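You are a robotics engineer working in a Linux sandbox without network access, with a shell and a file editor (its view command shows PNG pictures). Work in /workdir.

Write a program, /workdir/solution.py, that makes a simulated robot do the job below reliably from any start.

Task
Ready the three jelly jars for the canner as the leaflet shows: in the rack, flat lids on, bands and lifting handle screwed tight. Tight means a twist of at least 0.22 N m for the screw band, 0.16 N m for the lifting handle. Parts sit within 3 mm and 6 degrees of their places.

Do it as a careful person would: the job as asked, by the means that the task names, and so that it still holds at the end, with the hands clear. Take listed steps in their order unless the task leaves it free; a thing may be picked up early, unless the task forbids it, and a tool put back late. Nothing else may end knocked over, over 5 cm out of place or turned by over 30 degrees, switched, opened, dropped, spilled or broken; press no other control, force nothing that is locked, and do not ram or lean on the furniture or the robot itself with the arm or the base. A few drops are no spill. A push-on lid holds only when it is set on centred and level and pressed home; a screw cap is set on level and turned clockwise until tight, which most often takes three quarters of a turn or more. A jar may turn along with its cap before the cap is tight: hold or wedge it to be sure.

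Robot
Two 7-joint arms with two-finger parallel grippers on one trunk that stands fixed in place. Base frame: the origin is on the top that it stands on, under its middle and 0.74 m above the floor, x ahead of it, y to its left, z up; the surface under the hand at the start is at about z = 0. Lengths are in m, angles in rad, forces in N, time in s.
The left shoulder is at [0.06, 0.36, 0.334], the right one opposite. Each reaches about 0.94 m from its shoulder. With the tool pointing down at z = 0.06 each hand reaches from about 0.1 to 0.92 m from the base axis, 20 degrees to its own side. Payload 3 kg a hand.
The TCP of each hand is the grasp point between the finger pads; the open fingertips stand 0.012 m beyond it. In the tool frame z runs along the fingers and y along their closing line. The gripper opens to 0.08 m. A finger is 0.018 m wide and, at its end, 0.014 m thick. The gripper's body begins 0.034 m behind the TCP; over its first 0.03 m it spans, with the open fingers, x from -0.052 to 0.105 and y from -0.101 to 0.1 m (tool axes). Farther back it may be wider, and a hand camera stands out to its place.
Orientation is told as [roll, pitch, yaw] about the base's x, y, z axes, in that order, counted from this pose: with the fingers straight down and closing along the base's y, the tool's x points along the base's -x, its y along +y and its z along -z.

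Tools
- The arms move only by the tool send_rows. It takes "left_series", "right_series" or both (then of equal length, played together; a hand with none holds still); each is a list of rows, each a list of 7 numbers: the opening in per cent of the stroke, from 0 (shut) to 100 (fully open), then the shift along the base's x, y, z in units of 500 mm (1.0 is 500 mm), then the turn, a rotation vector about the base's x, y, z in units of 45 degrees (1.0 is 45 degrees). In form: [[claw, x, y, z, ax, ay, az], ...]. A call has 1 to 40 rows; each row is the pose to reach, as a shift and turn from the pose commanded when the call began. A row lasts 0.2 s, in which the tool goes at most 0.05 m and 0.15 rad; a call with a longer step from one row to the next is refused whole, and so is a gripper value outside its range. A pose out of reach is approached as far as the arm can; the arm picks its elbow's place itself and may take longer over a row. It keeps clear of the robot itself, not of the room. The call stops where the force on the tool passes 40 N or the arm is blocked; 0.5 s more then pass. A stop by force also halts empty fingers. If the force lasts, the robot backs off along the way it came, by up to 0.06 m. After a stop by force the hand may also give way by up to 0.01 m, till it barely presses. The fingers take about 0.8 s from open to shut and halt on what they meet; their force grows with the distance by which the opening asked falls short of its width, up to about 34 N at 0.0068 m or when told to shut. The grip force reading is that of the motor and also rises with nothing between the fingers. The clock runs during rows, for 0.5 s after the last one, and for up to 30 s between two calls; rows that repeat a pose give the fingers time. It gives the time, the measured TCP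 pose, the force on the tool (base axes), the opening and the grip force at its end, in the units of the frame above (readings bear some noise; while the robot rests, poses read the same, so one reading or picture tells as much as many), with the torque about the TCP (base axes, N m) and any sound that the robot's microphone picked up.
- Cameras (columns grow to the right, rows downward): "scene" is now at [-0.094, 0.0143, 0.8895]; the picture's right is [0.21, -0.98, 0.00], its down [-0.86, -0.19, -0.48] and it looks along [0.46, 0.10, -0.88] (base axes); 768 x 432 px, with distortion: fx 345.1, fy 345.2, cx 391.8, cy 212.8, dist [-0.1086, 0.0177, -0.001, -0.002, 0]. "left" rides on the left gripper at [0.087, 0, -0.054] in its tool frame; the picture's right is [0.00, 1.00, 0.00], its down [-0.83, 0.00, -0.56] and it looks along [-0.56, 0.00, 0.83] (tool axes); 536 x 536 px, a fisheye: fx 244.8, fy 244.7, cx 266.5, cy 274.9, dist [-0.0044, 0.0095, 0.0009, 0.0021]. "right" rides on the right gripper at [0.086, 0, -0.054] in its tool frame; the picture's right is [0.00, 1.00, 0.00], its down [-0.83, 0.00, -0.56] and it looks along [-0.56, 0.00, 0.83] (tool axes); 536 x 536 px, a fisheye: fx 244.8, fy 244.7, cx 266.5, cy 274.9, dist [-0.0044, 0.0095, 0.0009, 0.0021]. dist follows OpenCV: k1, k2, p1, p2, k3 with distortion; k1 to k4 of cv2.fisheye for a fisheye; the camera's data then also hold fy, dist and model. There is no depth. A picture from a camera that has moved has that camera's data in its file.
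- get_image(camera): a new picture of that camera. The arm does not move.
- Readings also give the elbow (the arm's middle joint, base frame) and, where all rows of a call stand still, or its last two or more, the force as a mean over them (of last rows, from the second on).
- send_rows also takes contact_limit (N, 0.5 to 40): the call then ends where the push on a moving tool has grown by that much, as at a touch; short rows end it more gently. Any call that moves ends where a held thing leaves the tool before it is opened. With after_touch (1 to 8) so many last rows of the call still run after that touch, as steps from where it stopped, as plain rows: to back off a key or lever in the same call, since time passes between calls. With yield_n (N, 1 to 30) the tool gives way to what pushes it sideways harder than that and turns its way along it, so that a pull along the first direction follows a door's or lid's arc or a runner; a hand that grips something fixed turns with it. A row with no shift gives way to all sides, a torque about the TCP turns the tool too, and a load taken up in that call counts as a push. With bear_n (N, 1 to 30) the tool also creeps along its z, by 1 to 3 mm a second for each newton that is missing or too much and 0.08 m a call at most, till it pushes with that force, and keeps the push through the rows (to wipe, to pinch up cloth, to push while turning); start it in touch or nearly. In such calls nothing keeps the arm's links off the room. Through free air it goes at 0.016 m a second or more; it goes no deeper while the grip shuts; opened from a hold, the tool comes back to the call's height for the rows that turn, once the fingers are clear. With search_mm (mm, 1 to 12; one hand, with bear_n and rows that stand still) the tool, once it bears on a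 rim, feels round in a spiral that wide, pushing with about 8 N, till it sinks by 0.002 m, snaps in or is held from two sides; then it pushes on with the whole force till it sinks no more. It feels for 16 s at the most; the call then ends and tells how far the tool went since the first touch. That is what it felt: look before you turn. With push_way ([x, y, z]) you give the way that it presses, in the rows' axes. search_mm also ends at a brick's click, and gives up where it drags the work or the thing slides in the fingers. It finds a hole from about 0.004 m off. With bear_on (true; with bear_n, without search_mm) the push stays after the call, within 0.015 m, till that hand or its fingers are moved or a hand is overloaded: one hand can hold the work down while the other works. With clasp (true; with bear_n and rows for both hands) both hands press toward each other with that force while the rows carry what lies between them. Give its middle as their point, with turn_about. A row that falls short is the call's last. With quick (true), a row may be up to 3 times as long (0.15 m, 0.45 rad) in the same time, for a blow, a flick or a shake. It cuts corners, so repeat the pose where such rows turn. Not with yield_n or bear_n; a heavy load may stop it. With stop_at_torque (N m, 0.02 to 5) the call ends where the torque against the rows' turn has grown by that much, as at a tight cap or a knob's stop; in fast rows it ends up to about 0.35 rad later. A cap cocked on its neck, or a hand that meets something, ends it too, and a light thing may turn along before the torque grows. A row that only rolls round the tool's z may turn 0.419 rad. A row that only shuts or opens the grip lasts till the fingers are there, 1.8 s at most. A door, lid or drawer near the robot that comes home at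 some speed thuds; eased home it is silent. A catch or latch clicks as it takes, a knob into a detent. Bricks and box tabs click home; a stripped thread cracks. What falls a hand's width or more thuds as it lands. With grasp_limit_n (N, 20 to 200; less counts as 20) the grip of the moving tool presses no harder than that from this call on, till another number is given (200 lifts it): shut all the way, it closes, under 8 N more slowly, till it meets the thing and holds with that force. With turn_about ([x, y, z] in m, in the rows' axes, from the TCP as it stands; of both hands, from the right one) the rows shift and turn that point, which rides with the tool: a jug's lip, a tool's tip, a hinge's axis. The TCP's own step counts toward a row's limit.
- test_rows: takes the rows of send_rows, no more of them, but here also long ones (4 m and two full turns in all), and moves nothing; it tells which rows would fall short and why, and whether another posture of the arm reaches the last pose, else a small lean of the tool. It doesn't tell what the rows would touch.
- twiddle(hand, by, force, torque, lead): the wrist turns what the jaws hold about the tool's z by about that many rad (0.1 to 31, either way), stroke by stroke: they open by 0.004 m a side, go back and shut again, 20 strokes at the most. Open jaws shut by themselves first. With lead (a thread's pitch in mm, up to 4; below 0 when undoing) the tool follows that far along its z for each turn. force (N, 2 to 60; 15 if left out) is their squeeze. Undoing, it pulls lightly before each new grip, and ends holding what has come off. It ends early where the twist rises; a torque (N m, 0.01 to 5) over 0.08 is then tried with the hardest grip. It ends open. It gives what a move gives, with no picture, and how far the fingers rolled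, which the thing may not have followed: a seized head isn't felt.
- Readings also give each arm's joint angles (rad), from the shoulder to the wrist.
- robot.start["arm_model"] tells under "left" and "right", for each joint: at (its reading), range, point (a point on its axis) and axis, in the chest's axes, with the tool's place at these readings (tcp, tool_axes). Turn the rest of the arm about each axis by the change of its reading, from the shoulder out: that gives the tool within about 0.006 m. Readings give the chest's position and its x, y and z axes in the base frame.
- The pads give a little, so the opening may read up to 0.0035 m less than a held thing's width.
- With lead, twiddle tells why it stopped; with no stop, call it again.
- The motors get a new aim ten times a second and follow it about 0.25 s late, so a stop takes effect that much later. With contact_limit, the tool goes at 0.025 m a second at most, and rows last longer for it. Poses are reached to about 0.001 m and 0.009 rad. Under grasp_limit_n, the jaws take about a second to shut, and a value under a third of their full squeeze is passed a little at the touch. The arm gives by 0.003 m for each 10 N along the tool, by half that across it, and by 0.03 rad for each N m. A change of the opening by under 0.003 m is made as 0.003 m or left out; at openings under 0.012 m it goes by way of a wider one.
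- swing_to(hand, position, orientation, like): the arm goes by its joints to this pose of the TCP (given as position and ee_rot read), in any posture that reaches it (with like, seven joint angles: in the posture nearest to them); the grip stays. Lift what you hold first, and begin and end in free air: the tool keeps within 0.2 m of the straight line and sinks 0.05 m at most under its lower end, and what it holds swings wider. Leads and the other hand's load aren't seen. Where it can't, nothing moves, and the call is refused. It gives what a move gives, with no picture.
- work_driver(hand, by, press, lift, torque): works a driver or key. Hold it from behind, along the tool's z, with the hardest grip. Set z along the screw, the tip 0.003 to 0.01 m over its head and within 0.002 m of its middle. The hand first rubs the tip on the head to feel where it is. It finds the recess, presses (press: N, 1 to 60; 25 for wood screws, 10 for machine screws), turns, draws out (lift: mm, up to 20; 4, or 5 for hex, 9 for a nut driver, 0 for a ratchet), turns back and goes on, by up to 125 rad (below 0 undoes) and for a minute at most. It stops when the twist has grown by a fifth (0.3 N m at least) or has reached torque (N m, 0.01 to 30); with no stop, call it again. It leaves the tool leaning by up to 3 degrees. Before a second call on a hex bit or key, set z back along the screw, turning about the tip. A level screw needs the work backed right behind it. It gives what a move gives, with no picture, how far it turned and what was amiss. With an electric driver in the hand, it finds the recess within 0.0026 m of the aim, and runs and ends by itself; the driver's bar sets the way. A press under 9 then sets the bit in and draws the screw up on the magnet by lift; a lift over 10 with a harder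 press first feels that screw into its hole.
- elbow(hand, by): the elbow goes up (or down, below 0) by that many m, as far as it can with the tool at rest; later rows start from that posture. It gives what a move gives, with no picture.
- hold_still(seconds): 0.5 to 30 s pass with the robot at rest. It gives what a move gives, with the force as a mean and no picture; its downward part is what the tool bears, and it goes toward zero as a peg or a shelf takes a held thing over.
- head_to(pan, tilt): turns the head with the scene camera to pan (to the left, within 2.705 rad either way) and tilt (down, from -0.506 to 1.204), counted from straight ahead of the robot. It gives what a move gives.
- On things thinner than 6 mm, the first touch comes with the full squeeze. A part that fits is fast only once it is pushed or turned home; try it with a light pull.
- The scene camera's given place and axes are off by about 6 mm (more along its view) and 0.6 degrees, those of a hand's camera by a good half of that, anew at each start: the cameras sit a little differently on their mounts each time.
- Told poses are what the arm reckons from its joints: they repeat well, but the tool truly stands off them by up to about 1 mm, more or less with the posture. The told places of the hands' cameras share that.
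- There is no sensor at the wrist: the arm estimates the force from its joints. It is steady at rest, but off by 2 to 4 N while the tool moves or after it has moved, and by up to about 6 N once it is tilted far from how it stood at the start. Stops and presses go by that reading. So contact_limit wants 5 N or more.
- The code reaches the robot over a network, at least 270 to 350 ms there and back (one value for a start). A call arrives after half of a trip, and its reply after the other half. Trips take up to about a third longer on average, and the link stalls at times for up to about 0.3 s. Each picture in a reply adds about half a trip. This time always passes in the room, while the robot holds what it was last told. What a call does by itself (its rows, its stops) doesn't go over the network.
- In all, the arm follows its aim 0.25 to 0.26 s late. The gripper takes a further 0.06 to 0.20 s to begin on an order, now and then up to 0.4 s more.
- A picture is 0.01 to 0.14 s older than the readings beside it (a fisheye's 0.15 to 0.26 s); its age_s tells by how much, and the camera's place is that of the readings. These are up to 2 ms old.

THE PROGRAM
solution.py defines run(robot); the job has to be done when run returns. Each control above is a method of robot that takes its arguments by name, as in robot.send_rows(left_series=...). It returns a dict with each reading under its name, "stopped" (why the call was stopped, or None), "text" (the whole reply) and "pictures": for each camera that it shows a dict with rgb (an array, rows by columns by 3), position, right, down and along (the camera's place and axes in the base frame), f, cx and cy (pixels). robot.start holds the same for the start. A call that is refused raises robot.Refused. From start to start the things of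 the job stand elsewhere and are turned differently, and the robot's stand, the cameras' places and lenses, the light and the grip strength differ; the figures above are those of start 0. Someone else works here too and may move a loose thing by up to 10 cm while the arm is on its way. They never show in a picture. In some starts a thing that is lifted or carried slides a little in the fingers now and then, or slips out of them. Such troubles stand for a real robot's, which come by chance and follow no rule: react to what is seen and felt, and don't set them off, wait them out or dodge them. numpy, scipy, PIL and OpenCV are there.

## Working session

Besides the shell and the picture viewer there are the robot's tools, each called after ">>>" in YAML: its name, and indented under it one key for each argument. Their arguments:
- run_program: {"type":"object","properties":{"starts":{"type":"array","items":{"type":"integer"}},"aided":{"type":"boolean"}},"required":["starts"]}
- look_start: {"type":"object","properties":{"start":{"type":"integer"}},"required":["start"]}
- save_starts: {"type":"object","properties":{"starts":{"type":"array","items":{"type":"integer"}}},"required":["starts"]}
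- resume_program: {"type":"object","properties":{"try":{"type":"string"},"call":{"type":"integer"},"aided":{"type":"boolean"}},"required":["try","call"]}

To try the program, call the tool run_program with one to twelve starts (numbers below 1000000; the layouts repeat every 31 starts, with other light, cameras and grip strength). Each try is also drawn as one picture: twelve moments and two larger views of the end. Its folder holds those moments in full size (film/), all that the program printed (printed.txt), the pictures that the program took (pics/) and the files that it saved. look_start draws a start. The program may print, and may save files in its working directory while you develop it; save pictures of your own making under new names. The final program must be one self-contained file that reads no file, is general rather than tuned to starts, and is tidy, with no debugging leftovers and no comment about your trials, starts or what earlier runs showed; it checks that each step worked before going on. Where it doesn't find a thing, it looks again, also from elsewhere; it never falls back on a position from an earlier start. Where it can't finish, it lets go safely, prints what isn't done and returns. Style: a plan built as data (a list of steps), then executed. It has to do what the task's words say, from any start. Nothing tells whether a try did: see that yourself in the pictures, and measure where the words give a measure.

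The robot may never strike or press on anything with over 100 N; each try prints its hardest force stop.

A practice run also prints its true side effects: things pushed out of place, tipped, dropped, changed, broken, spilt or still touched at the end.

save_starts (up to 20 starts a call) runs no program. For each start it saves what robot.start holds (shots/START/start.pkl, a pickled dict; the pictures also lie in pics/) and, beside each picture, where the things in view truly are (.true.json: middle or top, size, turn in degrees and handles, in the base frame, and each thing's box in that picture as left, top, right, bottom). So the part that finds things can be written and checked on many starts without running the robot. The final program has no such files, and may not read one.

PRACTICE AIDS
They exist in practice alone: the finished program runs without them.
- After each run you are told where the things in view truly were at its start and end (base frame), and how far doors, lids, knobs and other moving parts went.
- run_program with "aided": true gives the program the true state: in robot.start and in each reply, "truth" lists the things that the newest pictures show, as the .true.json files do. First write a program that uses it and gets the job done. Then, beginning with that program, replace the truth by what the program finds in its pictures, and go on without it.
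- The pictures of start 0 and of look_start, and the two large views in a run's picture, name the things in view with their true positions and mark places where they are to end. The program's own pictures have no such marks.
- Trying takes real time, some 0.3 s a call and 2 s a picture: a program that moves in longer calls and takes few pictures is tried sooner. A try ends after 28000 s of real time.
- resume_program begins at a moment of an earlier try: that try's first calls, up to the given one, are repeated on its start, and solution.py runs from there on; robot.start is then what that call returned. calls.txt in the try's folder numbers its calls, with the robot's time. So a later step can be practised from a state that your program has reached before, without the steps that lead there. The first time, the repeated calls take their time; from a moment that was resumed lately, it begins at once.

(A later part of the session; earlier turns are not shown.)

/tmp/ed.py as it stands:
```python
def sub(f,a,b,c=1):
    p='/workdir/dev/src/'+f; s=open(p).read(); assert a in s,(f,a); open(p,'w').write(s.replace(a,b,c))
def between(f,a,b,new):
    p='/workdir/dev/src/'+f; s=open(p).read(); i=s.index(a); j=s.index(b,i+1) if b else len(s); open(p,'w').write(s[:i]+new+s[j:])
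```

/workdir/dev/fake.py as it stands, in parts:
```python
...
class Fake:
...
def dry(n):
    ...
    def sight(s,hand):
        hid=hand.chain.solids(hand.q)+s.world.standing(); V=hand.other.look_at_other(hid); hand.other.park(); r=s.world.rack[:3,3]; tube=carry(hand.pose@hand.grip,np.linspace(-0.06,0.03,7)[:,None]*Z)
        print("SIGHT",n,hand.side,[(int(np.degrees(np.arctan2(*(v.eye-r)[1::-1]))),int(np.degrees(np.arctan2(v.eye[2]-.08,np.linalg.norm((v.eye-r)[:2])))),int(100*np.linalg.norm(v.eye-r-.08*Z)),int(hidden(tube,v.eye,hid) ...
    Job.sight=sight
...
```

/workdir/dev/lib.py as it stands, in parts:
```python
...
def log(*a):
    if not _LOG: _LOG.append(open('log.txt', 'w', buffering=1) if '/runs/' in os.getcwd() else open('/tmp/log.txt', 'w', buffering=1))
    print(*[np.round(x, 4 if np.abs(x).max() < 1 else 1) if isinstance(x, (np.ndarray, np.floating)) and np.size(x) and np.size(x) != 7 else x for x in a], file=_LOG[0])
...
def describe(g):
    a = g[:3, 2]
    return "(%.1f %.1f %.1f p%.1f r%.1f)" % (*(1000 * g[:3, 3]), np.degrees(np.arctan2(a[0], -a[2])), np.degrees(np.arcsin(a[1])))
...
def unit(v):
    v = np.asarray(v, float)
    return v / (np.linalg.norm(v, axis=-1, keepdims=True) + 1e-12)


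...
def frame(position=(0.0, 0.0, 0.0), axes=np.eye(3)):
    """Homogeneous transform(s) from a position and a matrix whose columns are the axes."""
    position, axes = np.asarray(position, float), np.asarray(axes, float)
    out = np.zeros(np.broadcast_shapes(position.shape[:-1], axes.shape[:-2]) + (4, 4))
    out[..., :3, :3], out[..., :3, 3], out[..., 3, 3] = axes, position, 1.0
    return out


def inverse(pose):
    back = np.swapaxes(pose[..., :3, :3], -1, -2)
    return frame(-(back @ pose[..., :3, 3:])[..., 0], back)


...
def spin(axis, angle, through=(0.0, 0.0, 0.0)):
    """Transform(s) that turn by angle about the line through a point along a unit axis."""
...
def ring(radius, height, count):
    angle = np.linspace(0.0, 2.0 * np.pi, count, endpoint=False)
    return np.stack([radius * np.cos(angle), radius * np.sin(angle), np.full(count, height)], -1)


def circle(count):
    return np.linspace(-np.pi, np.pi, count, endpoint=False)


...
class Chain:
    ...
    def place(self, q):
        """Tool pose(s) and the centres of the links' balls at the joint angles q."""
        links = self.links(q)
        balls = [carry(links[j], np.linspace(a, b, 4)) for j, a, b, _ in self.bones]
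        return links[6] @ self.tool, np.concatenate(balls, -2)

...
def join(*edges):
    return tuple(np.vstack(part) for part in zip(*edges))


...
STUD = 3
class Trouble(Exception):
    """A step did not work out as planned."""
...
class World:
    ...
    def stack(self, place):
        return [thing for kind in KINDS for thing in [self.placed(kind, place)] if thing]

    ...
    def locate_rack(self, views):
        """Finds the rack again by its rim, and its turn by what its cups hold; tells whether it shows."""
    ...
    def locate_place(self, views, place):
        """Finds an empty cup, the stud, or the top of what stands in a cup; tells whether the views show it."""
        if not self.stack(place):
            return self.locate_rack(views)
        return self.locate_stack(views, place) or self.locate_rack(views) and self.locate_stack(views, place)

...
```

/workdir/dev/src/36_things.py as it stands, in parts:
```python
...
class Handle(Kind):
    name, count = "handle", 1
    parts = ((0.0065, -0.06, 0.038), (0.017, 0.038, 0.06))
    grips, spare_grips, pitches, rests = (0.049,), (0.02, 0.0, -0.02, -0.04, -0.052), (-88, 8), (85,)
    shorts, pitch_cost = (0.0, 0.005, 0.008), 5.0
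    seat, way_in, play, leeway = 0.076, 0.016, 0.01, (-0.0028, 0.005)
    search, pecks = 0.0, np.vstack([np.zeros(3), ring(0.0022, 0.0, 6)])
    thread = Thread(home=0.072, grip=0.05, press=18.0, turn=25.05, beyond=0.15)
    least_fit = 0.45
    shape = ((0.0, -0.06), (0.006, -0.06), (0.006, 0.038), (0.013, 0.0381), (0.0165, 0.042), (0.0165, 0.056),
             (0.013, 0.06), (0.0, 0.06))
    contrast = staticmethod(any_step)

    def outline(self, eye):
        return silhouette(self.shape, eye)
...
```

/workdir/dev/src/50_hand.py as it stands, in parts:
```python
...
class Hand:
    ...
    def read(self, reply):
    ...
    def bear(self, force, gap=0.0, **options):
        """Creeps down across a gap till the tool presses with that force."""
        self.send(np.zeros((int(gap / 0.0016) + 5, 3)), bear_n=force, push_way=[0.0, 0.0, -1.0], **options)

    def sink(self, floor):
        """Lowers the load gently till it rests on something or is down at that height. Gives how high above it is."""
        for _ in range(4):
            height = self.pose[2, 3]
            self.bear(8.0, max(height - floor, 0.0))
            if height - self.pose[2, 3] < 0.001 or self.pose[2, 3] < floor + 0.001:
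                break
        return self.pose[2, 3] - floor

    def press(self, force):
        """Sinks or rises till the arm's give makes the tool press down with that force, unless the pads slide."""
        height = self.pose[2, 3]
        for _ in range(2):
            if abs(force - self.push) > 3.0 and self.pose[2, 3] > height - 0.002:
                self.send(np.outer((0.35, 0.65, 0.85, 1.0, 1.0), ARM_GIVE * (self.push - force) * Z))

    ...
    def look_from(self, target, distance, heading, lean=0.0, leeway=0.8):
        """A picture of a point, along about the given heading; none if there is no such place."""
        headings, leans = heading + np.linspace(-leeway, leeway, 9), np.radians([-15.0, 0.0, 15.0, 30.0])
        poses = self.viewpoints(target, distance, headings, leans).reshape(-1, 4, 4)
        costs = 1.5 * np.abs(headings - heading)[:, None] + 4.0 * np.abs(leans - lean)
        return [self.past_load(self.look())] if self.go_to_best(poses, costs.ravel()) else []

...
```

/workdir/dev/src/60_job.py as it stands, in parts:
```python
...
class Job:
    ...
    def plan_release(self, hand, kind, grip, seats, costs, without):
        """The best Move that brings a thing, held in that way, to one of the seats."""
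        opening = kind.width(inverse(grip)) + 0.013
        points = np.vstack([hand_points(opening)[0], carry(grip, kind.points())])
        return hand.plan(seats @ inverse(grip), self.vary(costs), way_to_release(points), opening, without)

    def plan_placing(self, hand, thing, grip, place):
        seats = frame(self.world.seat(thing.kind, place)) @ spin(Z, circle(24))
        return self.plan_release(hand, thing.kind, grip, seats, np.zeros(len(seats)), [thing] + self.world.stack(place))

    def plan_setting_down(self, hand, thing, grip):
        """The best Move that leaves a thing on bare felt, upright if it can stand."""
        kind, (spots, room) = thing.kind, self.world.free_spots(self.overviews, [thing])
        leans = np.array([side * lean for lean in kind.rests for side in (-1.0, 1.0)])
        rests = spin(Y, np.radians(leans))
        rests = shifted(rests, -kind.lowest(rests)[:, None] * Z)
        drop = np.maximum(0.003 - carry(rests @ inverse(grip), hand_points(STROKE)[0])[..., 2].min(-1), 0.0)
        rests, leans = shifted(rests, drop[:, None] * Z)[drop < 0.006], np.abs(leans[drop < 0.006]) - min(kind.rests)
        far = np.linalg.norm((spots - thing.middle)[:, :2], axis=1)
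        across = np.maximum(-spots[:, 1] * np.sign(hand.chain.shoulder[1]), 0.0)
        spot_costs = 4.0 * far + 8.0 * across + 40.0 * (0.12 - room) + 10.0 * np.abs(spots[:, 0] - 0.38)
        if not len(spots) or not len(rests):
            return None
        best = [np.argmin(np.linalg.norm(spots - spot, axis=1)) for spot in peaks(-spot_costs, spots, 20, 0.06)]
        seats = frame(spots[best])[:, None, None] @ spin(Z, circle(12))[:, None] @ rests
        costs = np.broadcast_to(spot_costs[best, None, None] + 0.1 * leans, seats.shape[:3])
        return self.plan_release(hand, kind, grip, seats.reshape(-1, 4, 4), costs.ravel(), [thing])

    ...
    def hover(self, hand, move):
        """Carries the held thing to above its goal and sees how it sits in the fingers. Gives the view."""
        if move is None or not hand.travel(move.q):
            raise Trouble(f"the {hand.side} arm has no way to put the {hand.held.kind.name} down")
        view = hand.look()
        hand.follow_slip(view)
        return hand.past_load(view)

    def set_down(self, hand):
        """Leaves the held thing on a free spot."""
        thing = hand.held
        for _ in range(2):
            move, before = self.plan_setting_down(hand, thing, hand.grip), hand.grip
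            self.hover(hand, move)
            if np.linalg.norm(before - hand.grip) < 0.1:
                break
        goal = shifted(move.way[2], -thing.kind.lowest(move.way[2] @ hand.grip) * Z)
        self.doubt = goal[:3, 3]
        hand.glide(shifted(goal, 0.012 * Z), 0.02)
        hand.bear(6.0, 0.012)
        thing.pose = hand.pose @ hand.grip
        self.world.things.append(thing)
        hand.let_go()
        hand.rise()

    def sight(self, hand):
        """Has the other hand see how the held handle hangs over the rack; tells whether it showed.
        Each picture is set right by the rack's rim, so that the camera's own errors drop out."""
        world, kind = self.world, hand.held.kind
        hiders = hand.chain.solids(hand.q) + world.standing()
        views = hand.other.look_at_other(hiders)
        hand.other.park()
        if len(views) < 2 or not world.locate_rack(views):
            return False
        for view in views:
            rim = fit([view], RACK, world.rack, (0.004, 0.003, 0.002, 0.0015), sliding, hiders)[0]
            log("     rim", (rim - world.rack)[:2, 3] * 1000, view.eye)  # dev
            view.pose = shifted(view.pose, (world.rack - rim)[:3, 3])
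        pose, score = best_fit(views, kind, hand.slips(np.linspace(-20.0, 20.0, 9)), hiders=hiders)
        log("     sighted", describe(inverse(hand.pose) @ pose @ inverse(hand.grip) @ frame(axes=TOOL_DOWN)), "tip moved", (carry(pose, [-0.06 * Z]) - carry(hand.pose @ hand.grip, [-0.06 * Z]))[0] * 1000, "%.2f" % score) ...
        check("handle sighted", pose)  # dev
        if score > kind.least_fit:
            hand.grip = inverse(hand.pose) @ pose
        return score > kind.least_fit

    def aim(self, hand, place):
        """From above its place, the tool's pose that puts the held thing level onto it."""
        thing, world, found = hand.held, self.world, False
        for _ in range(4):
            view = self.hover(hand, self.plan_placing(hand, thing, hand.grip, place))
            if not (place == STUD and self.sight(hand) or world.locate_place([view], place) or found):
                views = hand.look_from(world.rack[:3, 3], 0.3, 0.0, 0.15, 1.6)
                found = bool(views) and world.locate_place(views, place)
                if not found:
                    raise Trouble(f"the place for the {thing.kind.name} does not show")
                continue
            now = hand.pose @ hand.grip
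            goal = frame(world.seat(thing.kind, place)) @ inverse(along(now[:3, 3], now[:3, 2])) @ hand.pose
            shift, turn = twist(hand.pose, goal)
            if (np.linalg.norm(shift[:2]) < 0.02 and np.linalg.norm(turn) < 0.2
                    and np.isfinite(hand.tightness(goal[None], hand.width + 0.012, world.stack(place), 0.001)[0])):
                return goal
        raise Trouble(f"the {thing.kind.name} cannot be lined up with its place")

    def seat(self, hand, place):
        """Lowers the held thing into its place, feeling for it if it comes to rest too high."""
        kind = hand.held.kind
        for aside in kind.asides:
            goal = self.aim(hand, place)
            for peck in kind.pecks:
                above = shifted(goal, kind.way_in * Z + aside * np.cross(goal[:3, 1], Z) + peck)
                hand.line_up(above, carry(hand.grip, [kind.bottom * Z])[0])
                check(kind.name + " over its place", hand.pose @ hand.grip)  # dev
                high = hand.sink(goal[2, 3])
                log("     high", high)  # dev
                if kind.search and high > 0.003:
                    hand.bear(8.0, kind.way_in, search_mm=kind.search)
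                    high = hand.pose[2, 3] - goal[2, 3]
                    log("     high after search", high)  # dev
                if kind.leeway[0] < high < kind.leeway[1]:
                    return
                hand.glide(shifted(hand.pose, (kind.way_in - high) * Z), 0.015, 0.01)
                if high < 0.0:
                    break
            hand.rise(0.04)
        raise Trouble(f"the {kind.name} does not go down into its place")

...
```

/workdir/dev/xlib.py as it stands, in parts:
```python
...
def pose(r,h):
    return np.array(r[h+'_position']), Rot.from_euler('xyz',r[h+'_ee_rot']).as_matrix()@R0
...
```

```bash
cd /workdir; n=$(grep -an "after \[-0.9 -0.5 15.9\]" runs/030_start33/log.txt | cut -d: -f1); sed -n "$((n-14)),$((n+12))p" runs/030_start33/log.txt | sed 's/, /,/g' | cut -c1-420; grep -n "^ *28[3-6]\b" runs/030_start33/calls.txt | cut -c1-400; grep -a -B12 "no way to put the handle" runs/030_start33/log.txt | cut -c1-220
```

```text
  #275 l 573.8 [0.3515,0.1965,0.1391] [-0.011,-0.682,-2.611] F [0.6,0.0,1.3] Tz 0.01 w 0.033 32.2 q [-0.24,0.03,0.52,2.62,0.53,1.08,-2.71] 
  #276 l 576.9 [0.3517,0.1968,0.1361] [-0.004,-0.684,-2.614] F [0.5,-0.7,-0.9] Tz 0.03 w 0.033 32.1 q [-0.24,0.04,0.52,2.62,0.53,1.07,-2.72] 
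  #277 l 579.5 [0.3513,0.1967,0.131] [-0.014,-0.688,-2.611] F [-0.6,-1.1,-3.0] Tz 0.0 w 0.0328 32.7 q [-0.23,0.06,0.52,2.61,0.52,1.05,-2.71] 
  #278 l 581.6 [0.3514,0.1967,0.131] [-0.014,-0.688,-2.611] F [-1.9,-1.1,3.2] Tz -0.08 w 0.0328 31.9 q [-0.23,0.06,0.52,2.61,0.52,1.05,-2.71] 
PECK [0.  1.5] before [ 0.1  1.4 15.6] after [0.  1.  1.7] push 3.2
  #279 l 582.8 [0.3517,0.1968,0.1454] [-0.014,-0.684,-2.609] F [-1.2,-0.4,-1.1] Tz 0.07 w 0.0328 31.9 q [-0.24,0.01,0.52,2.61,0.53,1.1,-2.71] 
  #280 l 584.0 [0.3498,0.1959,0.1453] [-0.014,-0.684,-2.609] F [-0.8,0.5,-1.2] Tz 0.04 w 0.0328 32.2 q [-0.23,0.01,0.52,2.62,0.53,1.1,-2.71] 
     miss [-0.3342 -0.4662  0.0605]
  #281 l 585.2 [0.3488,0.1958,0.1461] [-0.014,-0.684,-2.609] F [-1.2,0.1,-0.5] Tz 0.08 w 0.0328 31.5 q [-0.23,0.0,0.52,2.62,0.53,1.1,-2.71] 
     miss [ 0.6658 -0.3662 -0.7395]
  #282 l 586.5 [0.3492,0.1947,0.1446] [-0.014,-0.684,-2.609] F [-0.6,-0.6,-1.6] Tz 0.04 w 0.0328 32.2 q [-0.23,0.01,0.52,2.62,0.53,1.09,-2.71] 
     miss [0.2658 0.7338 0.7605]
  #283 l 587.8 [0.3501,0.1949,0.1454] [-0.014,-0.684,-2.609] F [-0.6,0.3,-1.3] Tz 0.11 w 0.0328 31.8 q [-0.23,0.01,0.52,2.62,0.53,1.1,-2.71] 
  #284 l 591.6 [0.3501,0.1949,0.1453] [-0.014,-0.684,-2.609] F [-0.7,0.2,-1.3] Tz 0.1 w 0.0328 32.0 q [-0.23,0.01,0.52,2.62,0.53,1.1,-2.71] 
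PECK [-1.5  0. ] before [-0.9 -0.5 16. ] after [-0.9 -0.5 15.9] push -1.3
  #285 l 592.8 [0.3501,0.1949,0.1453] [-0.014,-0.684,-2.609] F [-0.6,0.2,-1.3] Tz 0.09 w 0.0328 32.6 q [-0.23,0.01,0.52,2.62,0.53,1.1,-2.71] 
  #286 l 594.1 [0.3511,0.1955,0.1464] [-0.014,-0.684,-2.609] F [-0.3,2.0,-0.3] Tz 0.13 w 0.0328 32.0 q [-0.23,0.01,0.52,2.61,0.53,1.1,-2.71] 
     miss [-0.1 -1.6 -1. ]
  #287 l 595.3 [0.3506,0.1932,0.1449] [-0.014,-0.684,-2.609] F [-1.0,1.2,-0.8] Tz 0.14 w 0.0328 32.0 q [-0.23,0.02,0.53,2.61,0.53,1.09,-2.7] 
     miss [0.3658 0.7338 0.4605]
  #288 l 596.6 [0.3509,0.1939,0.1457] [-0.014,-0.684,-2.609] F [0.1,0.1,-1.0] Tz 0.07 w 0.0328 32.0 q [-0.23,0.01,0.52,2.61,0.53,1.1,-2.7] 
     miss [ 0.0658  0.0338 -0.3395]
  #289 l 600.4 [0.3508,0.1939,0.1459] [-0.014,-0.684,-2.609] F [0.0,0.9,-2.2] Tz 0.14 w 0.0328 31.0 q [-0.23,0.01,0.52,2.61,0.53,1.1,-2.7] 
PECK [-0.  -1.5] before [-0.1 -1.5 16.3] after [-0.2 -1.5 16.5] push -2.2
  #290 l 601.7 [0.3515,0.194,0.1451] [-0.014,-0.684,-2.609] F [-0.4,1.1,-0.2] Tz 0.21 w 0.0328 32.2 q [-0.23,0.02,0.52,2.61,0.53,1.09,-2.7] 
  #291 l 602.9 [0.3534,0.1958,0.1448] [-0.014,-0.684,-2.609] F [-0.7,0.8,-0.6] Tz 0.17 w 0.0328 32.3 q [-0.23,0.02,0.52,2.61,0.52,1.09,-2.7] 
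     miss [ 0.0658 -0.3662  0.5605]
283:283 587.8 s send_rows
284:284 591.6 s send_rows
285:285 592.8 s send_rows
286:286 594.1 s send_rows
  #218 r 454.0 [0.3224, 0.1363, 0.2402] [0.0, -0.005, 1.048] F [0.0, 0.5, -1.6] Tz 0.08 w 0.0801 0.0 q [0.75, 0.16, 0.34, 2.13, -0.07, 0.86, 0.08] 
  #219 picture right
route right [ 0.44 -0.56  0.34] [-0.51 -0.36  0.03  2.43  0.01  1.07 -0.49] 1
  #220 r 457.6 [0.4406, -0.5601, 0.3403] [0.003, -0.005, -0.002] F [-0.2, 1.1, -1.2] Tz 0.03 w 0.0801 0.1 q [-0.52, -0.36, 0.03, 2.43, 0.02, 1.07, -0.5] 
     rack rim [-3.5  4.8] 0.8058
     rack turn 6.0 2.8
       ERR rack [ 0.1 -0.6 -0. ] tilt 0.0 true 0 [0.348, 0.194, 0.013] -83.0
     rim [-0.1817 -0.4936] [0.1615 0.1365 0.2496]
     rim [0.1419 0.6074] [ 0.4028 -0.0012  0.2503]
     rim [ 0.2379 -0.2601] [0.2799 0.0616 0.2955]
     sighted (-2.7 2.1 -2.1 p-0.6 r0.3) tip moved [-1.6  4.5  3. ] 0.57
       ERR handle sighted [-1.7 -1.   0.9] tilt 3.0 true 2 [0.354, 0.192, 0.147] -48.0
TROUBLE the left arm has no way to put the handle down 
```

```bash
cd /workdir; cat > /tmp/e3.py <<'E'
exec(open('/tmp/ed.py').read())
between('50_hand.py','''    def sink(self''','''    def press(self''','''    def sink(self, gap):
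        """Lowers the load across a gap till it rests on something. Friction in the joints may stall a light push."""
        floor = self.pose[2, 3] - gap
        self.bear(9.0, gap)
        for _ in range(3):
            height = self.pose[2, 3]
            self.bear(12.0, max(height - floor, 0.0))
            if height - self.pose[2, 3] < 0.0015:
                break

''')
sub('60_job.py','''                high = hand.sink(goal[2, 3])
                log("     high", high)  # dev
                if kind.search and high > 0.003:
                    hand.bear(8.0, kind.way_in, search_mm=kind.search)
                    high = hand.pose[2, 3] - goal[2, 3]
                    log("     high after search", high)  # dev
''','''                hand.sink(kind.way_in)
                if kind.search and hand.pose[2, 3] > goal[2, 3] + 0.003:
                    log("     high before search", hand.pose[2, 3] - goal[2, 3])  # dev
                    hand.bear(10.0, kind.way_in, search_mm=kind.search)
                high = hand.pose[2, 3] - goal[2, 3]
                log("     high", high)  # dev
''')
sub('60_job.py','''        hand.bear(6.0, 0.012)
''','''        hand.bear(9.0, 0.012)
''')
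sub('36_things.py','(-0.0028, 0.005)','(-0.0026, 0.005)')
sub('36_things.py','ring(0.0022, 0.0, 6)','ring(0.0026, 0.0, 6)')
between('60_job.py','''    def plan_placing(self''','''    def plan_setting_down''','''    def plan_placing(self, hand, thing, grip, place):
        """The best Move to a place. Over the stud, the wrist leaves the other side free for the other hand's camera."""
        seats = frame(self.world.seat(thing.kind, place)) @ spin(Z, circle(24))
        across = (seats @ inverse(grip))[:, 1, 2] * np.sign(hand.chain.shoulder[1]) * (place == STUD)
        costs = np.where(across < 0.4, 8.0 * np.maximum(across, 0.0), np.inf)
        return self.plan_release(hand, thing.kind, grip, seats, costs, [thing] + self.world.stack(place))

''')
between('60_job.py','''    def aim(self''','''            now = hand.pose''','''    def aim(self, hand, place):
        """From above its place, the tool's pose that puts the held thing level onto it."""
        thing, world, found = hand.held, self.world, False
        for _ in range(4):
            view = self.hover(hand, self.plan_placing(hand, thing, hand.grip, place))
            if place == STUD:
                if not self.sight(hand):
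                    hand.refused.append(hand.q)
                    continue
            elif not (world.locate_place([view], place) or found):
                views = hand.look_from(world.rack[:3, 3], 0.3, 0.0, 0.15, 1.6)
                found = bool(views) and world.locate_place(views, place)
                if not found:
                    raise Trouble(f"the place for the {thing.kind.name} does not show")
                continue
''')
sub('60_job.py','''        if len(views) < 2 or not world.locate_rack(views):
            return False
''','''        sides = [unit((view.eye - world.rack[:3, 3]) * (1.0, 1.0, 0.0)) for view in views]
        if max((np.cross(a, b)[2] for a in sides for b in sides), default=0.0) < 0.45 or not world.locate_rack(views):
            return False
''')
E
python3 /tmp/e3.py
python3 - <<'E'
s=open('/workdir/dev/fake.py').read()
s=s.replace('print("SIGHT",n,hand.side,','print("SIGHT",n,hand.side,S.describe(hand.grip),"wrist az %.0f"%np.degrees(np.arctan2(-hand.pose[1,2],-hand.pose[0,2])),')
s=s.replace('for v in V]); return True','for v in V]); sd=[unit((v.eye-r)*(1,1,0)) for v in V]; return max((np.cross(a,b)[2] for a in sd for b in sd),default=0)>0.45')
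open('/workdir/dev/fake.py','w').write(s)
E
sed -i 's/tail -4/tail -6/' dev/dry.sh
time ONLY=1 dev/dry.sh $(seq 0 30)
```

```text
      1 SIGHT 0 left (0.0 0.0 49.0 p0.0 r0.0) wrist az 151 [(-44, 25, 25, 0), (-89, 25, 31, 0), (-29, 25, 25, 0)]
      1 0 calls 74 clock 158 cpu 4.9 [1]
      1 SIGHT 2 left (45.4 0.0 18.4 p-68.0 r0.0) wrist az 60 [(-60, 25, 26, 0), (-135, 40, 25, 0), (-165, 25, 25, 0)]
      1 2 calls 74 clock 170 cpu 7.8 [1]
      1 SIGHT 1 left (45.4 0.0 18.4 p-68.0 r0.0) wrist az 60 [(-60, 25, 25, 0), (-120, 55, 25, 1), (-165, 55, 31, 1)]
      1 1 calls 86 clock 189 cpu 16.8 [3]
      1 SIGHT 3 left (38.6 0.0 35.2 p-52.0 r0.0) wrist az 15 [(-165, 40, 26, 0), (-90, 40, 32, 0), (-60, 25, 31, 0)]
      1 3 calls 73 clock 164 cpu 4.5 [1]
      1 SIGHT 5 right (23.0 0.0 48.3 p-28.0 r0.0) wrist az -30 [(165, 40, 26, 0), (90, 40, 31, 0), (60, 25, 31, 0)]
      1 5 calls 76 clock 171 cpu 6.5 [1]
      1 SIGHT 4 left (34.0 0.0 35.2 p-44.0 r0.0) wrist az 30 [(-135, 40, 25, 0), (-74, 25, 31, 0), (-179, 40, 26, 0)]
      1 4 calls 92 clock 208 cpu 9.8 [3]
      1 SIGHT 7 left (45.4 0.0 26.4 p-68.0 r0.0) wrist az 60 [(-60, 25, 26, 0), (-135, 55, 25, 0), (179, 55, 31, 0)]
      1 7 calls 71 clock 161 cpu 4.6 [1]
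      1 SIGHT 6 left (44.0 0.0 26.5 p-64.0 r0.0) wrist az 45 [(-75, 25, 25, 0), (-165, 40, 26, 0), (-120, 40, 32, 0)]
      1 6 calls 72 clock 164 cpu 7.7 [1]
      1 SIGHT 9 left (44.0 0.0 29.5 p-64.0 r0.0) wrist az 45 [(-60, 25, 32, 0), (-135, 55, 26, 0), (179, 40, 31, 0)]
      1 9 calls 77 clock 174 cpu 5.5 [1]
      1 SIGHT 10 left (31.5 0.0 42.5 p-40.0 r0.0) wrist az 30 [(-149, 40, 26, 0), (-89, 40, 32, 0), (-59, 25, 31, 1)]
      1 10 calls 73 clock 165 cpu 4.8 [1]
      1 SIGHT 11 left (34.0 0.0 40.2 p-44.0 r0.0) wrist az 60 [(-59, 25, 26, 0), (-134, 55, 32, 0), (-179, 40, 31, 0)]
      1 11 calls 73 clock 167 cpu 5.2 [1]
      1 SIGHT 8 left (34.0 0.0 43.2 p-44.0 r0.0) wrist az 30 [(-134, 40, 25, 0), (-59, 25, 32, 0), (-179, 40, 25, 0)]
      1 8 calls 79 clock 185 cpu 21.7 [1]
      1 SIGHT 13 right (47.5 0.0 19.9 p-76.0 r0.0) wrist az -60 [(104, 40, 25, 0), (179, 40, 32, 0), (59, 25, 26, 0)]
      1 13 calls 86 clock 192 cpu 18.2 [1]
      1 SIGHT 14 left (34.0 0.0 40.2 p-44.0 r0.0) wrist az 45 [(-74, 25, 25, 0), (-164, 40, 25, 0), (-119, 40, 32, 0)]
      1 14 calls 71 clock 163 cpu 3.9 [1]
      1 SIGHT 12 right (23.0 0.0 48.3 p-28.0 r0.0) wrist az -15 [(150, 40, 25, 0), (75, 25, 32, 0), (-179, 40, 31, 0)]
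      1 12 calls 85 clock 190 cpu 35.1 [1]
      1 SIGHT 16 left (45.4 0.0 18.4 p-68.0 r0.0) wrist az 60 [(-60, 25, 26, 0), (-120, 55, 26, 1), (-165, 55, 31, 1)]
      1 16 calls 86 clock 191 cpu 16.5 [3]
      1 SIGHT 17 left (34.0 0.0 43.2 p-44.0 r0.0) wrist az 30 [(-164, 40, 25, 0), (-89, 40, 31, 0), (-59, 25, 31, 0)]
      1 17 calls 74 clock 168 cpu 4.9 [1]
      1 SIGHT 18 left (45.4 0.0 18.4 p-68.0 r0.0) wrist az 60 [(-60, 25, 25, 0), (-120, 55, 26, 1), (179, 25, 25, 0)]
      1 18 calls 89 clock 200 cpu 16.7 [3]
      1 SIGHT 19 left (28.8 0.0 39.6 p-36.0 r0.0) wrist az 30 [(-134, 40, 26, 0), (-74, 25, 31, 0), (-164, 40, 25, 0)]
      1 19 calls 86 clock 189 cpu 9.1 [3]
      1 SIGHT 15 right (42.4 0.0 29.5 p-60.0 r0.0) wrist az -60 [(104, 40, 25, 0), (179, 40, 32, 0), (59, 25, 26, 0)]
      1 15 calls 77 clock 180 cpu 57.6 [1]
      1 SIGHT 20 left (28.8 0.0 44.6 p-36.0 r0.0) wrist az 30 [(-134, 40, 25, 0), (-74, 25, 32, 0), (-179, 40, 26, 0)]
      1 20 calls 73 clock 168 cpu 6.5 [1]
      1 SIGHT 21 left (42.4 0.0 24.5 p-60.0 r0.0) wrist az 60 [(-60, 25, 25, 0), (-165, 55, 31, 1), (-105, 55, 32, 1)]
      1 21 calls 87 clock 192 cpu 12.4 [3]
      1 SIGHT 22 left (42.4 0.0 29.5 p-60.0 r0.0) wrist az 45 [(-60, 40, 32, 0), (-165, 55, 31, 0), (-105, 55, 32, 0)]
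      1 22 calls 91 clock 202 cpu 12.9 [3]
      1 SIGHT 23 left (28.8 0.0 39.6 p-36.0 r0.0) wrist az -0 [(-59, 25, 31, 0), (-164, 40, 25, 0), (-104, 25, 31, 0)]
      1 23 calls 86 clock 201 cpu 19.6 [3]
      1 SIGHT 25 left (31.5 0.0 37.5 p-40.0 r0.0) wrist az 30 [(-134, 40, 26, 0), (-74, 25, 32, 0), (-164, 40, 26, 0)]
      1 25 calls 93 clock 206 cpu 9.4 [3]
      1 SIGHT 26 left (31.5 0.0 45.5 p-40.0 r0.0) wrist az -0 [(-60, 25, 31, 0), (-165, 55, 32, 0), (164, 40, 25, 0)]
      1 26 calls 75 clock 173 cpu 15.2 [1]
      1 SIGHT 27 left (38.6 0.0 38.2 p-52.0 r0.0) wrist az 0 [(-164, 40, 25, 0), (-104, 40, 32, 0), (-59, 25, 31, 0)]
      1 27 calls 78 clock 176 cpu 11.4 [1]
      1 SIGHT 24 left (26.0 0.0 46.6 p-32.0 r0.0) wrist az 15 [(-59, 25, 31, 0), (-74, 25, 32, 0), (165, 40, 32, 0)]
      1 24 calls 72 clock 164 cpu 52.0 [1]
      1 SIGHT 28 left (45.4 0.0 26.4 p-68.0 r0.0) wrist az 60 [(-59, 25, 25, 0), (-134, 55, 26, 0), (-179, 55, 32, 0)]
      1 28 calls 70 clock 157 cpu 3.8 [1]
      1 SIGHT 29 left (-3.4 0.0 48.9 p4.0 r0.0) wrist az -0 [(-60, 25, 32, 0), (-30, 25, 26, 0), (-75, 25, 32, 1)]
      1 29 calls 70 clock 152 cpu 4.3 [1]
      1 SIGHT 30 left (42.4 0.0 29.5 p-60.0 r0.0) wrist az 45 [(-60, 25, 31, 0), (-165, 55, 31, 0), (-105, 55, 32, 0)]
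      1 30 calls 86 clock 192 cpu 13.5 [3]
real	3m44.455s
user	7m11.333s
sys	0m2.202s
```

```bash
cd /workdir; for s in 34 60; do echo "=== $s"; for n in $(grep -an "TROUBLE" runs/029_start$s/log.txt | cut -d: -f1); do echo "--"; sed -n "$((n-60)),${n}p" runs/029_start$s/log.txt | grep -av "option\|jar ways\|picture\|found\|rack" | tail -11 | sed 's/ q \[[^]]*\]//; s/, /,/g; s/  */ /g' | cut -c1-210; done; done
```

```text
=== 34
--
 #63 l 141.0 [0.3262,0.4672,0.134] [-0.115,0.447,1.161] F [0.4,2.5,-2.1] Tz 0.07 w 0.0536 26.5 
route left [0.324 0.2357 0.1275] [ 1.67 -1.22 -1.49 2.86 -1.34 1.39 0.32] 1
 #64 l 143.8 [0.3383,0.3778,0.2126] [-0.082,0.232,0.016] F [1.1,3.4,-2.6] Tz 0.06 w 0.0536 27.1 
REFUSED 3 [ 0.6 -0.69 -0.78 2.87 -0.42 1.1 0.29] [ 1.67 -1.22 -1.49 2.86 -1.34 1.39 0.32]
 #65 l 146.1 [0.3411,0.3249,0.1908] [-0.038,0.174,-0.517] F [0.8,1.7,-1.3] Tz 0.13 w 0.0536 26.9 
REFUSED 2 [ 1.1 -0.89 -1.09 2.87 -0.83 1.19 0.26] [ 1.67 -1.22 -1.49 2.86 -1.34 1.39 0.32]
 #66 l 148.1 [0.3386,0.2867,0.1657] [-0.021,0.153,-0.78] F [-0.6,1.5,-1.6] Tz 0.03 w 0.0536 26.3 
REFUSED 1 [ 1.35 -0.98 -1.26 2.88 -1.04 1.22 0.26] [ 1.67 -1.22 -1.49 2.86 -1.34 1.39 0.32]
 #67 l 149.7 [0.3339,0.2638,0.1494] [-0.016,0.147,-0.911] F [-0.4,0.4,-3.0] Tz 0.07 w 0.0536 26.8 
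REFUSED 0 [ 1.49 -1.01 -1.35 2.87 -1.14 1.23 0.26] [ 1.67 -1.22 -1.49 2.86 -1.34 1.39 0.32]
TROUBLE the left arm has no way to put the jar down 
--
PLAN jar [0.3719 0.6084 0.031 ] tilt 0 1
 #83 l 183.4 [0.3937,0.6244,0.2043] [0.0,0.26,-2.586] F [-1.0,1.3,-2.3] Tz 0.06 w 0.0745 0.0 
route left [0.3753 0.6118 0.1128] [-0.51 0.06 -0.16 2.67 0.04 0.48 -3.06] 1
 #84 l 184.9 [0.3751,0.6115,0.1122] [0.0,-0.068,-2.356] F [1.2,3.1,0.5] Tz 0.16 w 0.0745 0.0 
 near jar [-1.5 -0.9] [-0.4334 -0.1643 0. ] [-1. -0.7] 0.68
 ERR jar [-0.5 -1.5 0. ] tilt 0.0 true 0 [0.371,0.609,0.031] -147.0
 #86 l 187.1 [0.3735,0.6102,0.0981] [0.0,-0.068,-2.354] F [1.2,2.1,1.4] Tz 0.14 w 0.0745 0.2 
 #87 l 190.6 [0.3706,0.6077,0.0434] [0.0,-0.068,-2.354] F [-0.3,0.3,0.4] Tz 0.13 w 0.0745 0.0 
 #88 l 192.8 [0.3709,0.6079,0.0435] [0.0,-0.075,-2.362] F [-1.5,-0.2,1.4] Tz 0.19 w 0.0529 26.8 
 #89 l 194.5 [0.3703,0.6077,0.1256] [-0.002,-0.075,-2.362] F [-0.5,1.7,-0.5] Tz 0.07 w 0.0 14.3 ['stopped in row 4 (left hand): the held thing left the tool; the commanded pose is now the measured one']
TROUBLE the jar is no longer between the fingers 
--
PLAN jar [0.3773 0.6134 0.031 ] tilt 0 1
 #98 l 216.8 [0.3948,0.6244,0.2043] [0.002,0.264,-2.494] F [-1.8,0.0,-0.9] Tz 0.09 w 0.0738 0.2 
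route left [0.3807 0.6168 0.1128] [-0.55 0.08 -0.12 2.65 0.04 0.49 -3.06] 1
 #99 l 218.3 [0.3806,0.6165,0.1125] [-0.002,-0.07,-2.358] F [-0.8,0.7,-0.6] Tz 0.02 w 0.0738 0.0 
 near jar [-1.9 -1.7] [-0.2401 -0.0404 0. ] [-1.7 -1.6] 0.58
 ERR jar [-1.6 -2.3 0. ] tilt 0.0 true 0 [0.377,0.614,0.031] -143.0
 #101 l 220.4 [0.3781,0.6146,0.0986] [0.0,-0.07,-2.358] F [1.1,2.8,-0.5] Tz 0.06 w 0.0738 0.2 
 #102 l 223.8 [0.3753,0.6116,0.0424] [0.0,-0.07,-2.358] F [-0.5,2.9,0.5] Tz 0.0 w 0.0738 0.0 
 #103 l 226.1 [0.3754,0.6116,0.0425] [0.0,-0.07,-2.353] F [-0.1,2.9,1.1] Tz 0.15 w 0.0533 27.4 
 #104 l 227.8 [0.3751,0.6119,0.1275] [0.0,-0.066,-2.353] F [1.7,0.7,-2.6] Tz 0.08 w 0.0148 0.0 ['stopped in row 5 (left hand): the held thing left the tool; the commanded pose is now the measured one']
TROUBLE the jar is no longer between the fingers 
=== 60
--
 #89 l 177.0 [0.2999,-0.3867,0.2573] [0.286,-0.183,-2.466] F [1.0,-1.5,0.1] Tz 0.09 w 0.069 0.2 
 #90 l 178.4 [0.3829,-0.312,0.1098] [0.002,-0.005,-2.096] F [0.4,-0.1,0.1] Tz 0.13 w 0.069 0.1 
 near lid [-0.9 -2. ] [-0.5 -1.3 0. ] [-0.2882 -0.6529] 0.86
 ERR lid [ 0.5 -1.2 0.5] tilt 0.0 true 0 [0.381,-0.313,0.029] -89.0
 #92 l 180.3 [0.3811,-0.3141,0.0946] [0.0,0.002,-2.096] F [0.3,-0.6,-0.2] Tz 0.09 w 0.069 0.0 
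 #93 l 184.3 [0.3814,-0.3147,0.0399] [0.0,0.002,-2.096] F [0.5,0.8,-0.3] Tz 0.15 w 0.069 0.1 
 #94 l 185.9 [0.3815,-0.3146,0.0397] [0.0,0.002,-2.091] F [0.4,0.3,-0.1] Tz 0.06 w 0.0473 38.2 
 #95 l 187.6 [0.3811,-0.3143,0.098] [-0.002,0.002,-2.091] F [-0.1,-0.5,-0.3] Tz 0.08 w 0.0473 37.7 
route left [ 0.4033 -0.1094 0.1352] [ 0.89 0.38 0.05 2.1 -0.03 0.66 -0.61] 1
 #96 l 190.1 [0.4048,-0.1213,0.1342] [0.002,-0.01,-1.599] F [0.4,-1.5,-0.1] Tz 0.09 w 0.0 27.6 ['stopped (left hand): the held thing left the tool; the commanded pose is now the measured one']
TROUBLE the lid is no longer between the fingers 
--
 #128 l 255.7 [0.2434,-0.0625,0.1989] [-0.475,0.239,-2.777] F [0.6,-0.8,0.4] Tz 0.07 w 0.0687 0.1 
 #129 l 257.9 [0.2975,-0.3108,0.1101] [-0.005,-0.068,-2.354] F [0.8,-0.2,0.0] Tz 0.04 w 0.0687 0.1 
 near lid [-0.6422 -0.8211] [-0.6522 -0.5491 0. ] [ 0.0251 -0.2884] 0.87
 ERR lid [ 0.1 -0.1 0.5] tilt 0.0 true 0 [0.293,-0.315,0.029] -89.0
 #131 l 259.8 [0.2955,-0.312,0.0943] [0.004,-0.072,-2.356] F [0.3,-2.2,-0.4] Tz 0.06 w 0.0687 0.1 
 #132 l 263.0 [0.2935,-0.3158,0.0401] [0.004,-0.072,-2.356] F [1.5,-2.4,-0.4] Tz 0.07 w 0.0687 0.0 
 #133 l 265.3 [0.2935,-0.3157,0.0399] [0.004,-0.072,-2.356] F [1.4,-2.4,-0.4] Tz 0.08 w 0.0473 38.2 
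 #134 l 266.9 [0.294,-0.3153,0.0982] [0.004,-0.072,-2.356] F [1.5,-0.5,-0.2] Tz 0.04 w 0.0473 38.2 
route left [ 0.3253 -0.0637 0.1354] [ 1.03 0.22 -0.02 2.35 0.03 0.64 -2.94] 2
 #135 l 270.5 [0.5169,-0.2475,0.3571] [0.338,0.44,3.007] F [-0.3,-1.0,0.3] Tz 0.08 w 0.0075 0.1 ['heard: thud,thud','stopped (left hand): the held thing left the tool; the commanded pose is now the measured one
TROUBLE the lid is no longer between the fingers 
--
route left [0.4968 0.0769 0.1908] [ 1.69 0.35 -1.13 2.24 0.4 0.86 -0.49] 3
 #334 l 662.0 [0.4404,-0.0048,0.2971] [-0.047,0.382,-2.045] F [1.4,-0.4,0.4] Tz 0.18 w 0.0542 0.0 
 #335 l 664.1 [0.4901,0.0665,0.176] [0.01,0.105,-0.902] F [0.0,-1.5,0.8] Tz 0.07 w 0.0542 0.1 
 #336 l 665.3 [0.4969,0.0765,0.1909] [0.004,0.07,-0.787] F [0.6,-0.3,0.5] Tz 0.07 w 0.0542 0.1 
 near handle [-1. 1.8] [-0.2593 0.6881 0. ] [-0.8 1.1] 0.65
 ERR handle [0.3 0.1 0. ] tilt 0.0 true 0 [0.492,0.082,0.072] -90.0
 #338 l 667.4 [0.4948,0.0799,0.1762] [-0.002,0.068,-0.784] F [0.1,-0.8,1.6] Tz 0.05 w 0.0542 0.2 
 #339 l 670.8 [0.493,0.0818,0.1206] [-0.002,0.068,-0.782] F [0.0,-1.5,1.2] Tz 0.0 w 0.0542 0.1 
 #340 l 672.5 [0.493,0.0818,0.1206] [-0.002,0.068,-0.784] F [0.0,-1.6,1.3] Tz 0.0 w 0.0331 37.9 
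 #341 l 673.9 [0.492,0.0815,0.1939] [-0.002,0.066,-0.782] F [1.4,-0.8,1.7] Tz 0.03 w 0.0 29.6 ['stopped in row 4 (left hand): the held thing left the tool; the commanded pose is now the measured one']
TROUBLE the handle is no longer between the fingers 
```

```bash
cd /workdir; grep -a "REFUSED [03]" runs/029_*/log.txt runs/030_*/log.txt | sed 's/  */ /g; s/runs.//; s/.log.txt//' | cut -c1-150; cat > /tmp/h.py <<'E'
import re,glob,ast
for f in sorted(glob.glob('/workdir/runs/029_*/log.txt')):
    out=[];cur=None;step=''
    for l in open(f,errors='ignore'):
        if l.startswith('STEP'): step=l.split()[1]
        m=re.match(r'\s+#(\d+) (\w) ([\d.]+) (\[.*?\]) (\[.*?\]) F .* w ([\d.]+) ([\d.-]+) q',l)
        if not m: continue
        p=ast.literal_eval(m[4]); w=float(m[6]); g=float(m[7])
        if w>0.02 and g>15 and step!='lifting':
            cur=max(cur or 0,p[2])
        elif cur is not None:
            if cur>0.1: out.append('%s%d'%(step[0],cur*100))
            cur=None
    print(f[14:25],' '.join(out))
E
python3 /tmp/h.py; grep -a "side effects\|thud" runs/029_*/log.txt | cut -c1-40 | uniq -c | head -20
```

```text
029_start34:REFUSED 3 [ 0.6 -0.69 -0.78 2.87 -0.42 1.1 0.29] [ 1.67 -1.22 -1.49 2.86 -1.34 1.39 0.32]
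029_start34:REFUSED 0 [ 1.49 -1.01 -1.35 2.87 -1.14 1.23 0.26] [ 1.67 -1.22 -1.49 2.86 -1.34 1.39 0.32]
029_start34:REFUSED 3 [-0.54 -0.01 0.09 2.59 0.96 -0.04 -1.79] [-0.97 0.08 0.95 2.32 1.89 -0.42 -2.67]
029_start35:REFUSED 3 [-0.7 0.02 0.02 2.66 0.04 0.52 0.34] [-1.04 0. 0.73 2.03 1.38 -0.33 -0.04]
029_start40:REFUSED 3 [-1.42 0.26 0.97 2.64 2.54 -0.47 -3.31] [-0.56 0.01 0.8 2.77 1.45 0.03 -1.49]
029_start41:REFUSED 3 [ 0.24 0.02 0.03 2.7 1.34 0.02 -2.4 ] [-0.24 0.16 0.84 2.56 2.73 -0.48 -1.66]
029_start49:REFUSED 3 [ 0.13 0.08 -0.05 2.62 -2.7 -0.49 1.19] [ 0.45 0.07 0.03 2.6 -1.35 0.07 0.64]
029_start60:REFUSED 3 [-0.56 0.16 0.52 2.71 2.69 -0.43 -0.41] [-0.01 0.01 0.31 2.77 1.38 0.09 -1.74]
030_start33:REFUSED 3 [-0.53 -0.21 -0.01 2.97 0.44 0.84 1.85] [-0.14 0.12 -0.06 2.45 0.91 1.5 -2.25]
030_start35:REFUSED 3 [-0.72 -0.03 0.3 2.57 0.95 0.05 -2.92] [-0.94 0.06 0.91 2.3 1.84 -0.39 -3.15]
030_start36:REFUSED 3 [-0.51 -0.59 -0.07 2.62 -0.04 1.12 1.02] [-0.08 -1.45 0.49 2.68 0.13 0.9 0.63]
030_start41:REFUSED 3 [-0.07 -0.09 0.09 2.71 0.76 0.06 -3.16] [-0.41 -0.07 0.52 2.57 1.65 -0.36 -3.23]
030_start49:REFUSED 3 [ 0.17 0.05 -0.15 2.67 -2.58 -0.46 -2.12] [ 0.47 0.05 -0.16 2.67 -1.61 -0.15 -2.01]
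030_start49:REFUSED 3 [ 0.38 0.04 -0.06 2.67 -1.6 -0.15 -2.02] [ 0.76 0.04 -0.17 2.66 -0.64 0.15 -1.89]
030_start49:REFUSED 3 [ 0.23 -0.87 0.12 2.56 -0.11 1. -0.24] [ 0.97 -1.38 0.2 2.69 -0.23 0.92 0.01]
030_start49:REFUSED 3 [ 1.11 -0.58 0.13 2.85 -0.36 1.03 1.21] [ 1.03 -1.35 -0.05 2.81 -0.44 0.92 0.89]
029_start33 j12 j15 j11 j15 j12 j12 f13 f13 f13 s13 s13 s13
029_start34 j13 j21 j13 j27 j15 j12 f13 f13 f13 s13 s13 s13
029_start35 j12 j12 j15 j50 j14 j12 f13 f13 f13 s13 s13 s13
029_start36 j12 j12 j18 j19 f13 f13 f13 s13 s13 s50 s13
029_start38 j12 j12 j12 f13 f13 f13 s13 s13 s32 s45
029_start40 j12 j12 j21 f13 f13 f13 s13 s13 s10 s13
029_start41 j43 j14 j12 j12 f13 f13 f13 s13 s13 s13
029_start45 j12 j12 j15 j20 f13 f13 f13 s13 s13 s13
029_start49 j12 j15 j26 j12 f13 f13 f13 s13 s13 s13
029_start60 j12 j12 j12 f13 f13 f13 s13 s13 s13
      1 runs/029_start60/log.txt:  #135 l 270.5 
```

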